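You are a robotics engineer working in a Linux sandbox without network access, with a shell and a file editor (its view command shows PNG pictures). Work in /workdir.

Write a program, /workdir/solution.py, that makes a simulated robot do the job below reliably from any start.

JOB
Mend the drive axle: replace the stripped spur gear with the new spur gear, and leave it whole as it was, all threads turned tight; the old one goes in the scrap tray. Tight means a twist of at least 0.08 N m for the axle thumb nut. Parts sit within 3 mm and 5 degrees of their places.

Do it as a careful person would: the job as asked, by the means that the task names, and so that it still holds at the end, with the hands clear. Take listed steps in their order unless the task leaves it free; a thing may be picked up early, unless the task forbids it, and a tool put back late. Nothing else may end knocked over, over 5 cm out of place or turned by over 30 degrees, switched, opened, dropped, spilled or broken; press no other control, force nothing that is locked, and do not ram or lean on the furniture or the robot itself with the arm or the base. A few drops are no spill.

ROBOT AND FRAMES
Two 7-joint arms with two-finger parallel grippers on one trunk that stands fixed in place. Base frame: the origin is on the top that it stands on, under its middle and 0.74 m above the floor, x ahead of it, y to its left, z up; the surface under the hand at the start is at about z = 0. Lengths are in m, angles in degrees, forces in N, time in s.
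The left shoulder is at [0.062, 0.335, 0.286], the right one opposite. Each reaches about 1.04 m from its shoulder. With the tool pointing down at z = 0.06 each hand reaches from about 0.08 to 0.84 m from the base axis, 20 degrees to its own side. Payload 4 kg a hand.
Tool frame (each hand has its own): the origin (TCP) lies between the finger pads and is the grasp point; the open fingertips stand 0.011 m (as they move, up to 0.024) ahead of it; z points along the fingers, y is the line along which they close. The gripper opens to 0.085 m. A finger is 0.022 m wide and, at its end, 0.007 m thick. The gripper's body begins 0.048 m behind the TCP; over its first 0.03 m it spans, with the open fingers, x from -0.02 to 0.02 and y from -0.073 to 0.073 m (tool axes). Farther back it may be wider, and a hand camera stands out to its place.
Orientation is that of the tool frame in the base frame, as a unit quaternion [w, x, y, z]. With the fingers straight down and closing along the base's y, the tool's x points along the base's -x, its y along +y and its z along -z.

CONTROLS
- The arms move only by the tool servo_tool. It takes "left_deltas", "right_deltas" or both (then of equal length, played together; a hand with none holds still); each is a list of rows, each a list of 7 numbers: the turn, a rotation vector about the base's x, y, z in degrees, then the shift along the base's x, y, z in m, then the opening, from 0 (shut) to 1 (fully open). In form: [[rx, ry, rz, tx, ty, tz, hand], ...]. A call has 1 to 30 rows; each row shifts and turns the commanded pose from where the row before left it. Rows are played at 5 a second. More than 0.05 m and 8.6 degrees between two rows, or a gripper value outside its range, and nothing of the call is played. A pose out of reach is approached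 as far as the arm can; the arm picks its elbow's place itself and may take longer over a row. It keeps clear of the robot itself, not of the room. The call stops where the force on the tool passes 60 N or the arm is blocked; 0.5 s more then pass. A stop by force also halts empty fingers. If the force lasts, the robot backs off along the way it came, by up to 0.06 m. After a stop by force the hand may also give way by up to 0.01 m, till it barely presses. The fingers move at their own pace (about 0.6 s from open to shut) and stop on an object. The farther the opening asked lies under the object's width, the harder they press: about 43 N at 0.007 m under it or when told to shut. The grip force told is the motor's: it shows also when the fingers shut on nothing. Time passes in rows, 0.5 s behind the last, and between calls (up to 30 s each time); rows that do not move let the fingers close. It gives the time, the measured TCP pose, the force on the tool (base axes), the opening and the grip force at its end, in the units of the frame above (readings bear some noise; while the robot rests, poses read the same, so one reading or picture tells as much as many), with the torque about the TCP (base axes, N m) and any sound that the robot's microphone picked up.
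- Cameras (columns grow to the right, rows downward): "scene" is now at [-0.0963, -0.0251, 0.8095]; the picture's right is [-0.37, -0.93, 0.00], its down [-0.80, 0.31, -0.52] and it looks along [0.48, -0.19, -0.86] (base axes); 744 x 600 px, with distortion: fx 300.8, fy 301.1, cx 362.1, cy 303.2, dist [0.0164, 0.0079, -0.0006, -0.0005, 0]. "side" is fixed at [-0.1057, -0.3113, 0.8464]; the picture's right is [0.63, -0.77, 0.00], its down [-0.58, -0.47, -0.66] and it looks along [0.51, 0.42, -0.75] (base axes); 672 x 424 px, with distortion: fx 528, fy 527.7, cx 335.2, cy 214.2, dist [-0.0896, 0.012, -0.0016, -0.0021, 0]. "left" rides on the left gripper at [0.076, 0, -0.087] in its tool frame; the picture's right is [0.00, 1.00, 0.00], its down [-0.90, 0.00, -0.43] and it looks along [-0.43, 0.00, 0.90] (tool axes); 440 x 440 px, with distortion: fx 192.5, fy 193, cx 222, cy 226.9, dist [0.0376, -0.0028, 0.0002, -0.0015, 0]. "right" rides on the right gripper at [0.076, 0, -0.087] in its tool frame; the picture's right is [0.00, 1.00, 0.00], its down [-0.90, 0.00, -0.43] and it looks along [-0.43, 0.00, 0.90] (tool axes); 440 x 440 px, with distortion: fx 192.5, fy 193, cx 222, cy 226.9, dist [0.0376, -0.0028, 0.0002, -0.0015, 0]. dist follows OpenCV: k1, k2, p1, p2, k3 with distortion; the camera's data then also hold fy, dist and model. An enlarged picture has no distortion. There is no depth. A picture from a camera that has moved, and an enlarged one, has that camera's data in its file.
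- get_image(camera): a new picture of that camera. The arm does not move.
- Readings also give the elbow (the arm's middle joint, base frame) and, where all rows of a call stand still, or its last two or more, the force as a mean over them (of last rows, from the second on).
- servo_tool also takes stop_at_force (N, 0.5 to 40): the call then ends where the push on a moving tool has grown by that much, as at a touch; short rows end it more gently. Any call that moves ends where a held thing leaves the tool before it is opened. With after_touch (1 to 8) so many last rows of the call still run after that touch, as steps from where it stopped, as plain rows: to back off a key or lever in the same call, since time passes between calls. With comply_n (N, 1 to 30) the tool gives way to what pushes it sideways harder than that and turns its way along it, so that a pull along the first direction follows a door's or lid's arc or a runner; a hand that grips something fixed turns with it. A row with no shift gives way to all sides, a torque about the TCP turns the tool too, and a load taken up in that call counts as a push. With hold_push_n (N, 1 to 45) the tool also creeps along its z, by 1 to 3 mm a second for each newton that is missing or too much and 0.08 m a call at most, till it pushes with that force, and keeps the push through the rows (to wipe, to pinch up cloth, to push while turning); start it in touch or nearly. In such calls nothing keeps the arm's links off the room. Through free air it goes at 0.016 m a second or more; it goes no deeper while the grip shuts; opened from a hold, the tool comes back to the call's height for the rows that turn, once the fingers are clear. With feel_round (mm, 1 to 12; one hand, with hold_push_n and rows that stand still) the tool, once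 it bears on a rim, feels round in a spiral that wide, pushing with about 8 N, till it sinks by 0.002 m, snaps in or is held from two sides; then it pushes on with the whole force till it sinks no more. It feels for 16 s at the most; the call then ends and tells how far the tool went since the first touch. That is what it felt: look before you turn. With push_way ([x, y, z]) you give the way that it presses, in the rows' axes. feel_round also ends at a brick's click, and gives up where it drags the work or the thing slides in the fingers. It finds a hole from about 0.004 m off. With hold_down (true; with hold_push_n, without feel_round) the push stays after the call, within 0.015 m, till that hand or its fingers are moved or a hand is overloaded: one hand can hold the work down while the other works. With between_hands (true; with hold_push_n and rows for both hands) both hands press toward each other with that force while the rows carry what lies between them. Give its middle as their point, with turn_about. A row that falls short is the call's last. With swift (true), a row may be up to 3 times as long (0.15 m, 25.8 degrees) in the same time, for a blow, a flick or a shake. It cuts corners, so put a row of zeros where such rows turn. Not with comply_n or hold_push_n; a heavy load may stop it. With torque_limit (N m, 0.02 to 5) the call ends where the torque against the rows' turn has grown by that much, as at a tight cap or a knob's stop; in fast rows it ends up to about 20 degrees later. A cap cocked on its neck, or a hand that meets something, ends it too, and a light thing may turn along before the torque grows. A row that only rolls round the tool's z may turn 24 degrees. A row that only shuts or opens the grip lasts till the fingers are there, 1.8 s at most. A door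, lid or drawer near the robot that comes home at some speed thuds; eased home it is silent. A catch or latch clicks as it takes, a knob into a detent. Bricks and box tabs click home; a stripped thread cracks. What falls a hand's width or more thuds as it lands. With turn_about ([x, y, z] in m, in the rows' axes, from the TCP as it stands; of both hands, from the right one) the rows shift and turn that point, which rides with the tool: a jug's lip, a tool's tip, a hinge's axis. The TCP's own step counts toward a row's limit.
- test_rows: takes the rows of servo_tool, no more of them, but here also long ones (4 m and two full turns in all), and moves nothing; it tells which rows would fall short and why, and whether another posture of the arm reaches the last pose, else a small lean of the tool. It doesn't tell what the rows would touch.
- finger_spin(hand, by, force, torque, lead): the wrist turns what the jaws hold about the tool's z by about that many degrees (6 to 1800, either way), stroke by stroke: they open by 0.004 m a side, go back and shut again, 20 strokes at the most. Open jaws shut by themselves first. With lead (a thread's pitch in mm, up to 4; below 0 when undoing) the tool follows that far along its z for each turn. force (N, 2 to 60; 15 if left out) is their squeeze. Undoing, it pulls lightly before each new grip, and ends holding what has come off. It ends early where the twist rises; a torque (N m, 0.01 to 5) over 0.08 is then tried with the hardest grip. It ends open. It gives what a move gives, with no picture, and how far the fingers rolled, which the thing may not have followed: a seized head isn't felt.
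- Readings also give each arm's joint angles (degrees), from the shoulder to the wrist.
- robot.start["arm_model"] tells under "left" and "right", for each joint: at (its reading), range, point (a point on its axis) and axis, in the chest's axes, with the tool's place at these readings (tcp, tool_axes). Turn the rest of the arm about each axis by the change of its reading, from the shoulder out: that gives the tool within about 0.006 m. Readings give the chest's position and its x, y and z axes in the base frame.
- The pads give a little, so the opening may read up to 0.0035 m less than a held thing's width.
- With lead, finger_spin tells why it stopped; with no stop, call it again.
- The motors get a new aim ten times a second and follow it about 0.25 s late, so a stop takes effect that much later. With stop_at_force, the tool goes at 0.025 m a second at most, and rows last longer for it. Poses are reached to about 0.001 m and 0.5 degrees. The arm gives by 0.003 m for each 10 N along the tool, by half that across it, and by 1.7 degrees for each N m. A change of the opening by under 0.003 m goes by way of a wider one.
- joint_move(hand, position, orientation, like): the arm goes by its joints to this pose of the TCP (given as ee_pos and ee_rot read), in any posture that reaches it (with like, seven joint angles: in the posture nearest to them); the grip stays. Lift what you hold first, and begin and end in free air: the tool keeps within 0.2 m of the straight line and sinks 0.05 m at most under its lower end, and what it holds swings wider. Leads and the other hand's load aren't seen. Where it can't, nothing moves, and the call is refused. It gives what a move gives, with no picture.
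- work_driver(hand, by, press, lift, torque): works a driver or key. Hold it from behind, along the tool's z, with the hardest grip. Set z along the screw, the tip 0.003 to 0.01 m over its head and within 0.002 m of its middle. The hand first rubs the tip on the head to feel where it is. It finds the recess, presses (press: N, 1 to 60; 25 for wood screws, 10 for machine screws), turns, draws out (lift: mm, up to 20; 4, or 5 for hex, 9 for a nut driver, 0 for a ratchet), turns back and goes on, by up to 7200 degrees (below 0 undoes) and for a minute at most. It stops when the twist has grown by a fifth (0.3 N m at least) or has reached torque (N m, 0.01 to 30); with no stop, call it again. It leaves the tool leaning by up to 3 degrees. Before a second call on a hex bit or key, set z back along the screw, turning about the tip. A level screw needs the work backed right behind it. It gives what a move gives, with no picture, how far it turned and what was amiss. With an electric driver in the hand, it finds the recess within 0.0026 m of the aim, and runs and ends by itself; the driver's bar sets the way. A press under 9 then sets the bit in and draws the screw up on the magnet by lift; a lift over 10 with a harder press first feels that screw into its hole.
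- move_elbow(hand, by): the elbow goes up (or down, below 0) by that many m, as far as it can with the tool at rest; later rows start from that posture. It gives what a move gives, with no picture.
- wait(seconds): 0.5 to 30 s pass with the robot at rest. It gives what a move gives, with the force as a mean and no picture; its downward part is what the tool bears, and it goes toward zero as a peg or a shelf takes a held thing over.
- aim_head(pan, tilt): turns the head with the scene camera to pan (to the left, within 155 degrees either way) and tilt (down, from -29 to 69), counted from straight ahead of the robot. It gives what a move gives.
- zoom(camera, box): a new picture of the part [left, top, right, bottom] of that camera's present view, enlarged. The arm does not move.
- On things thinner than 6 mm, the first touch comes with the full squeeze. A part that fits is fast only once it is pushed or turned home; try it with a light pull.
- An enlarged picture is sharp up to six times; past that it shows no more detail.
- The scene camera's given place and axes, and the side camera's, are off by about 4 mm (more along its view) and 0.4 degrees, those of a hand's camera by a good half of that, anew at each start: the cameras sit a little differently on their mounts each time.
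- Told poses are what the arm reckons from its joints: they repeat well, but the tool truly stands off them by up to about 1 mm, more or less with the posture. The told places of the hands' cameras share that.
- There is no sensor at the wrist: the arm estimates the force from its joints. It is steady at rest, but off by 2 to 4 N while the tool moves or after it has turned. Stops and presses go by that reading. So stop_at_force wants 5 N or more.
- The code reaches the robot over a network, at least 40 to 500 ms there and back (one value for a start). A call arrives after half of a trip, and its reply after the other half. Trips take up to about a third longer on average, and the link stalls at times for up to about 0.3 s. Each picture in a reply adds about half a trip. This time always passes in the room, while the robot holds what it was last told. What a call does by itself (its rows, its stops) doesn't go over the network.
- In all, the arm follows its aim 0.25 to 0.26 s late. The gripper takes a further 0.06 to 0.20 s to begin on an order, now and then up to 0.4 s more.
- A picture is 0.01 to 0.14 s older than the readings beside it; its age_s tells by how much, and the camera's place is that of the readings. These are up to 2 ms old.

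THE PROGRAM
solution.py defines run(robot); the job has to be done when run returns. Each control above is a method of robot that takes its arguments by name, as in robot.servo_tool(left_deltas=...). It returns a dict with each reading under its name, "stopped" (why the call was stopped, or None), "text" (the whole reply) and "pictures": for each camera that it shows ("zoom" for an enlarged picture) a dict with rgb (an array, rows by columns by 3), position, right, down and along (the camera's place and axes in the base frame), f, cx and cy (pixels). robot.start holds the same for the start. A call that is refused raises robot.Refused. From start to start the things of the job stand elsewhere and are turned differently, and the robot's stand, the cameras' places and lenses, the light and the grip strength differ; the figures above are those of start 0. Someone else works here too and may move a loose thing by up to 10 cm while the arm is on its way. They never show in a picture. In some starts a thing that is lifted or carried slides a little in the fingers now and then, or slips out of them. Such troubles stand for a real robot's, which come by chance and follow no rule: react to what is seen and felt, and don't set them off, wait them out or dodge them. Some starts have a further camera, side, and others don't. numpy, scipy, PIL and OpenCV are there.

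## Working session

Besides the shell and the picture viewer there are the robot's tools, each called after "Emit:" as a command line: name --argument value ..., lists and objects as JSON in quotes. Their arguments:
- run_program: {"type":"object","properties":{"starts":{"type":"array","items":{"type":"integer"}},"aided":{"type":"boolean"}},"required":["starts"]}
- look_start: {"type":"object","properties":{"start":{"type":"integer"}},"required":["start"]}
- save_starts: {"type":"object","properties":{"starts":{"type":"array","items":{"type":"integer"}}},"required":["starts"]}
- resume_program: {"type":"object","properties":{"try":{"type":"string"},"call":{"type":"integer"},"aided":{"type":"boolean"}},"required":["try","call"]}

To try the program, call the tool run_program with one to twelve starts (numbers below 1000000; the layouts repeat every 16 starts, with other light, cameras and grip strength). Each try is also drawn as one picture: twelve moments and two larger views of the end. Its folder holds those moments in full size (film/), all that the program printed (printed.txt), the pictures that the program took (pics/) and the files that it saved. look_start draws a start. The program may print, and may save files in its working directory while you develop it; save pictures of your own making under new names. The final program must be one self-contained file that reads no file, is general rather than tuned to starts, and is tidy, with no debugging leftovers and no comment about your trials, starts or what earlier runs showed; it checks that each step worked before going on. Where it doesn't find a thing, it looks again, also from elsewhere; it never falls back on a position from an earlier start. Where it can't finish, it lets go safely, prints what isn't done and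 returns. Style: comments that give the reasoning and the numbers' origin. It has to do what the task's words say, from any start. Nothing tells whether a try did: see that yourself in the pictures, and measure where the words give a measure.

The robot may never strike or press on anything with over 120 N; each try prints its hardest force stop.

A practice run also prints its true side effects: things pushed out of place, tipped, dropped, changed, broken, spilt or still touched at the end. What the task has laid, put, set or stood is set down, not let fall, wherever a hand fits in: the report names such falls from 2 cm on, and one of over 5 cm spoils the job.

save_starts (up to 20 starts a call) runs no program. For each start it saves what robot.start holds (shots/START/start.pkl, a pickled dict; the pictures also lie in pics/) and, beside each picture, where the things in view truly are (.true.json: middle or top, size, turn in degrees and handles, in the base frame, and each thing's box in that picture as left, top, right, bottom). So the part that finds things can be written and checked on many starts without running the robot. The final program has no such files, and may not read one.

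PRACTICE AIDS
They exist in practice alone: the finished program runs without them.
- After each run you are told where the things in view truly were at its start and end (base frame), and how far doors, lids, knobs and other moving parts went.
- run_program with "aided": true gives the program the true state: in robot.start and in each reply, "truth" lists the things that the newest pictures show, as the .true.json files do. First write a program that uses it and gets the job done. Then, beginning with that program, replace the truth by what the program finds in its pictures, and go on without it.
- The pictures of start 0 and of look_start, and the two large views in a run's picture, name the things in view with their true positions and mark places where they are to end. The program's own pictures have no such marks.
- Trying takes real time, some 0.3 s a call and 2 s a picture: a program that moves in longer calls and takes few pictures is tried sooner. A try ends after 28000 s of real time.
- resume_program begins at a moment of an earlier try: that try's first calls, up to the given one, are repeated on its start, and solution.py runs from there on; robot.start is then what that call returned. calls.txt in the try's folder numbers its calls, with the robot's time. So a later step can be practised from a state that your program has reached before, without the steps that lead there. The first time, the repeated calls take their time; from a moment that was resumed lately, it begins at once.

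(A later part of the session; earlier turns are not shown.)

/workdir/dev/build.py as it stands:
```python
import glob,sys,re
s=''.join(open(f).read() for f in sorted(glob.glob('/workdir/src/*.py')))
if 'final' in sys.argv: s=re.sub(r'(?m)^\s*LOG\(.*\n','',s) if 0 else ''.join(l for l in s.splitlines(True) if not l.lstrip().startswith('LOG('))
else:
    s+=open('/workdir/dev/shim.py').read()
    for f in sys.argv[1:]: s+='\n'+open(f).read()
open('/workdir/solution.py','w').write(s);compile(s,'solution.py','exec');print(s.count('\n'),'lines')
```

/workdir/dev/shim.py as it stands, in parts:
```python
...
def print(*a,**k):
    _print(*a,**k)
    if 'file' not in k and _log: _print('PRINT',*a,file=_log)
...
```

```bash
cd /workdir && for r in runs/047_*; do echo $r; grep "^behind\|^sighted" $r/log.txt | cut -c1-70; done; python dev/build.py final && cmp solution.py dev/final_c.py && cmp solution.py runs/045_start561541/solution.py && echo "solution.py is the tested final file"
```

```text
runs/047_start14
sighted new gear [318. -79.  -0.] 1
sighted thumb nut [220.   5.   0.] 1
behind thumb nut 0.59 [224.18  -5.67   1.07]
sighted thumb nut [220.   5.   0.] 1
behind thumb nut 0.64 [224.06  -6.37  -6.41]
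sighted thumb nut [220.   5.   0.] 1
behind thumb nut 0.69 [224.55  -4.92  30.49]
sighted thumb nut [220.   5.   0.] 1
behind thumb nut 0.7 [224.61  -4.98  29.16]
sighted thumb nut [220.   5.   0.] 1
behind thumb nut 0.6 [224.25  -5.73   3.81]
sighted thumb nut [220.   5.   0.] 1
behind thumb nut 0.71 [224.52  -4.88  30.51]
sighted thumb nut [220.   5.   0.] 1
behind thumb nut 0.59 [224.18  -5.9    5.1 ]
sighted thumb nut [220.   5.   0.] 1
behind thumb nut 0.59 [224.19  -6.38  -5.62]
runs/047_start21
sighted new gear [ 437. -196.   -0.] 1
behind thumb nut 0.58 [ 405.55 -162.83    3.69]
behind thumb nut 0.52 [ 408.17 -113.71   24.59]
sighted thumb nut [ 458. -140.    0.] 1
behind thumb nut 0.48 [ 404.89 -162.75   -0.87]
sighted thumb nut [ 457. -140.    0.] 1
behind thumb nut 0.44 [ 405.45 -162.21    3.6 ]
sighted thumb nut [ 457. -140.    0.] 1
behind thumb nut 0.47 [ 408.09 -114.01   22.71]
sighted thumb nut [ 457. -140.    0.] 1
behind thumb nut 0.47 [ 405.37 -162.8     2.98]
sighted thumb nut [ 457. -140.    0.] 1
behind thumb nut 0.57 [ 408.   -113.45   27.09]
sighted thumb nut [ 458. -140.    0.] 1
behind thumb nut 0.46 [ 405.43 -162.13    3.43]
1727 lines
solution.py is the tested final file
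```

Emit:
run_program --starts '[731245,128700]'

```text
start 731245: the program ran to its end; ended at 1074 s after 488 calls; force stops 0; side effects: none; picture: runs/048_start731245/film.png
truly, at the start (base frame, m): new spur gear middle [0.25, -0.065, 0.005], turned -175.0 degrees; foam wheel middle [0.377, -0.07, 0.089], turned -90.0 degrees; thrust cone middle [0.377, -0.07, 0.109], turned -90.0 degrees; axle thumb nut middle [0.377, -0.07, 0.122], turned -90.0 degrees; stripped spur gear middle [0.377, -0.07, 0.055], turned -90.0 degrees; scrap top [0.397, 0.095, 0.004], turned -87.0 degrees; scrap tray middle [0.397, 0.095, 0.013], turned -87.0 degrees; drive axle leaflet middle [0.619, -0.162, 0.133], turned -97.0 degrees; upper wishbone middle [0.38, 0.296, 0.004], turned -94.0 degrees; cross brace middle [0.462, 0.32, 0.004], turned -85.0 degrees; lower wishbone middle [0.294, 0.326, 0.023], turned -87.0 degrees
truly, at the end (base frame, m): new spur gear middle [0.377, -0.07, 0.055], turned 180.0 degrees; foam wheel middle [0.376, -0.071, 0.089], turned -90.0 degrees; thrust cone middle [0.377, -0.07, 0.109], turned -90.0 degrees; axle thumb nut middle [0.377, -0.07, 0.122], turned -114.0 degrees; stripped spur gear middle [0.397, 0.097, 0.009], turned -72.0 degrees; scrap top [0.397, 0.095, 0.004], turned -87.0 degrees; scrap tray middle [0.397, 0.095, 0.013], turned -87.0 degrees; upper wishbone middle [0.38, 0.296, 0.004], turned -94.0 degrees; lower wishbone middle [0.294, 0.326, 0.023], turned -87.0 degrees; cross brace middle [0.462, 0.32, 0.004], turned -85.0 degrees; right steering block middle [0.378, 0.386, 0.009], turned -95.0 degrees; riser block middle [0.292, 0.41, 0.004], turned -86.0 degrees; kingpin spring middle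 [0.452, 0.395, 0.006], turned -90.0 degrees; bumper plate middle [0.514, 0.355, 0.004], turned -93.0 degrees; thumb nut middle [0.277, 0.465, 0.006], turned -90.0 degrees
The axle is mended and the stripped gear lies in the scrap tray.

start 128700: the program ran to its end; ended at 1068 s after 479 calls; force stops 0; side effects: none; picture: runs/048_start128700/film.png
truly, at the start (base frame, m): new spur gear middle [0.303, -0.244, 0.005], turned 160.0 degrees; foam wheel middle [0.277, -0.12, 0.089], turned -90.0 degrees; thrust cone middle [0.277, -0.12, 0.109], turned -90.0 degrees; axle thumb nut middle [0.277, -0.12, 0.122], turned -90.0 degrees; stripped spur gear middle [0.277, -0.12, 0.055], turned -90.0 degrees; scrap top [0.183, -0.185, 0.004], turned -164.0 degrees; drive axle leaflet middle [0.538, -0.105, 0.133], turned -94.0 degrees; blue pit towel middle [0.29, -0.687, 0.021], its own corners [[0.254, -0.649, 0.001], [0.204, -0.758, 0.002], [0.441, -0.693, 0.001], [0.302, -0.579, 0.001]], 26% lying open
truly, at the end (base frame, m): new spur gear middle [0.277, -0.12, 0.055], turned -179.0 degrees; foam wheel middle [0.277, -0.119, 0.089], turned -89.0 degrees; thrust cone middle [0.277, -0.12, 0.109], turned -90.0 degrees; axle thumb nut middle [0.277, -0.12, 0.122], turned 137.0 degrees; stripped spur gear middle [0.178, -0.181, 0.009], turned -102.0 degrees; scrap top [0.183, -0.185, 0.004], turned -164.0 degrees; scrap tray middle [0.183, -0.185, 0.013], turned -164.0 degrees; drive axle leaflet middle [0.538, -0.105, 0.133], turned -94.0 degrees
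The axle is mended and the stripped gear lies in the scrap tray.
```

```bash
cd /workdir && cmp solution.py dev/final_c.py && echo same && python3 -c "import ast;ast.parse(open('solution.py').read());print('parses')" && wc solution.py && grep -nE "open\(|pickle|truth|imwrite|np\.load|np\.save" solution.py | head
```

```text
same
parses
 1727 11322 88392 solution.py
```

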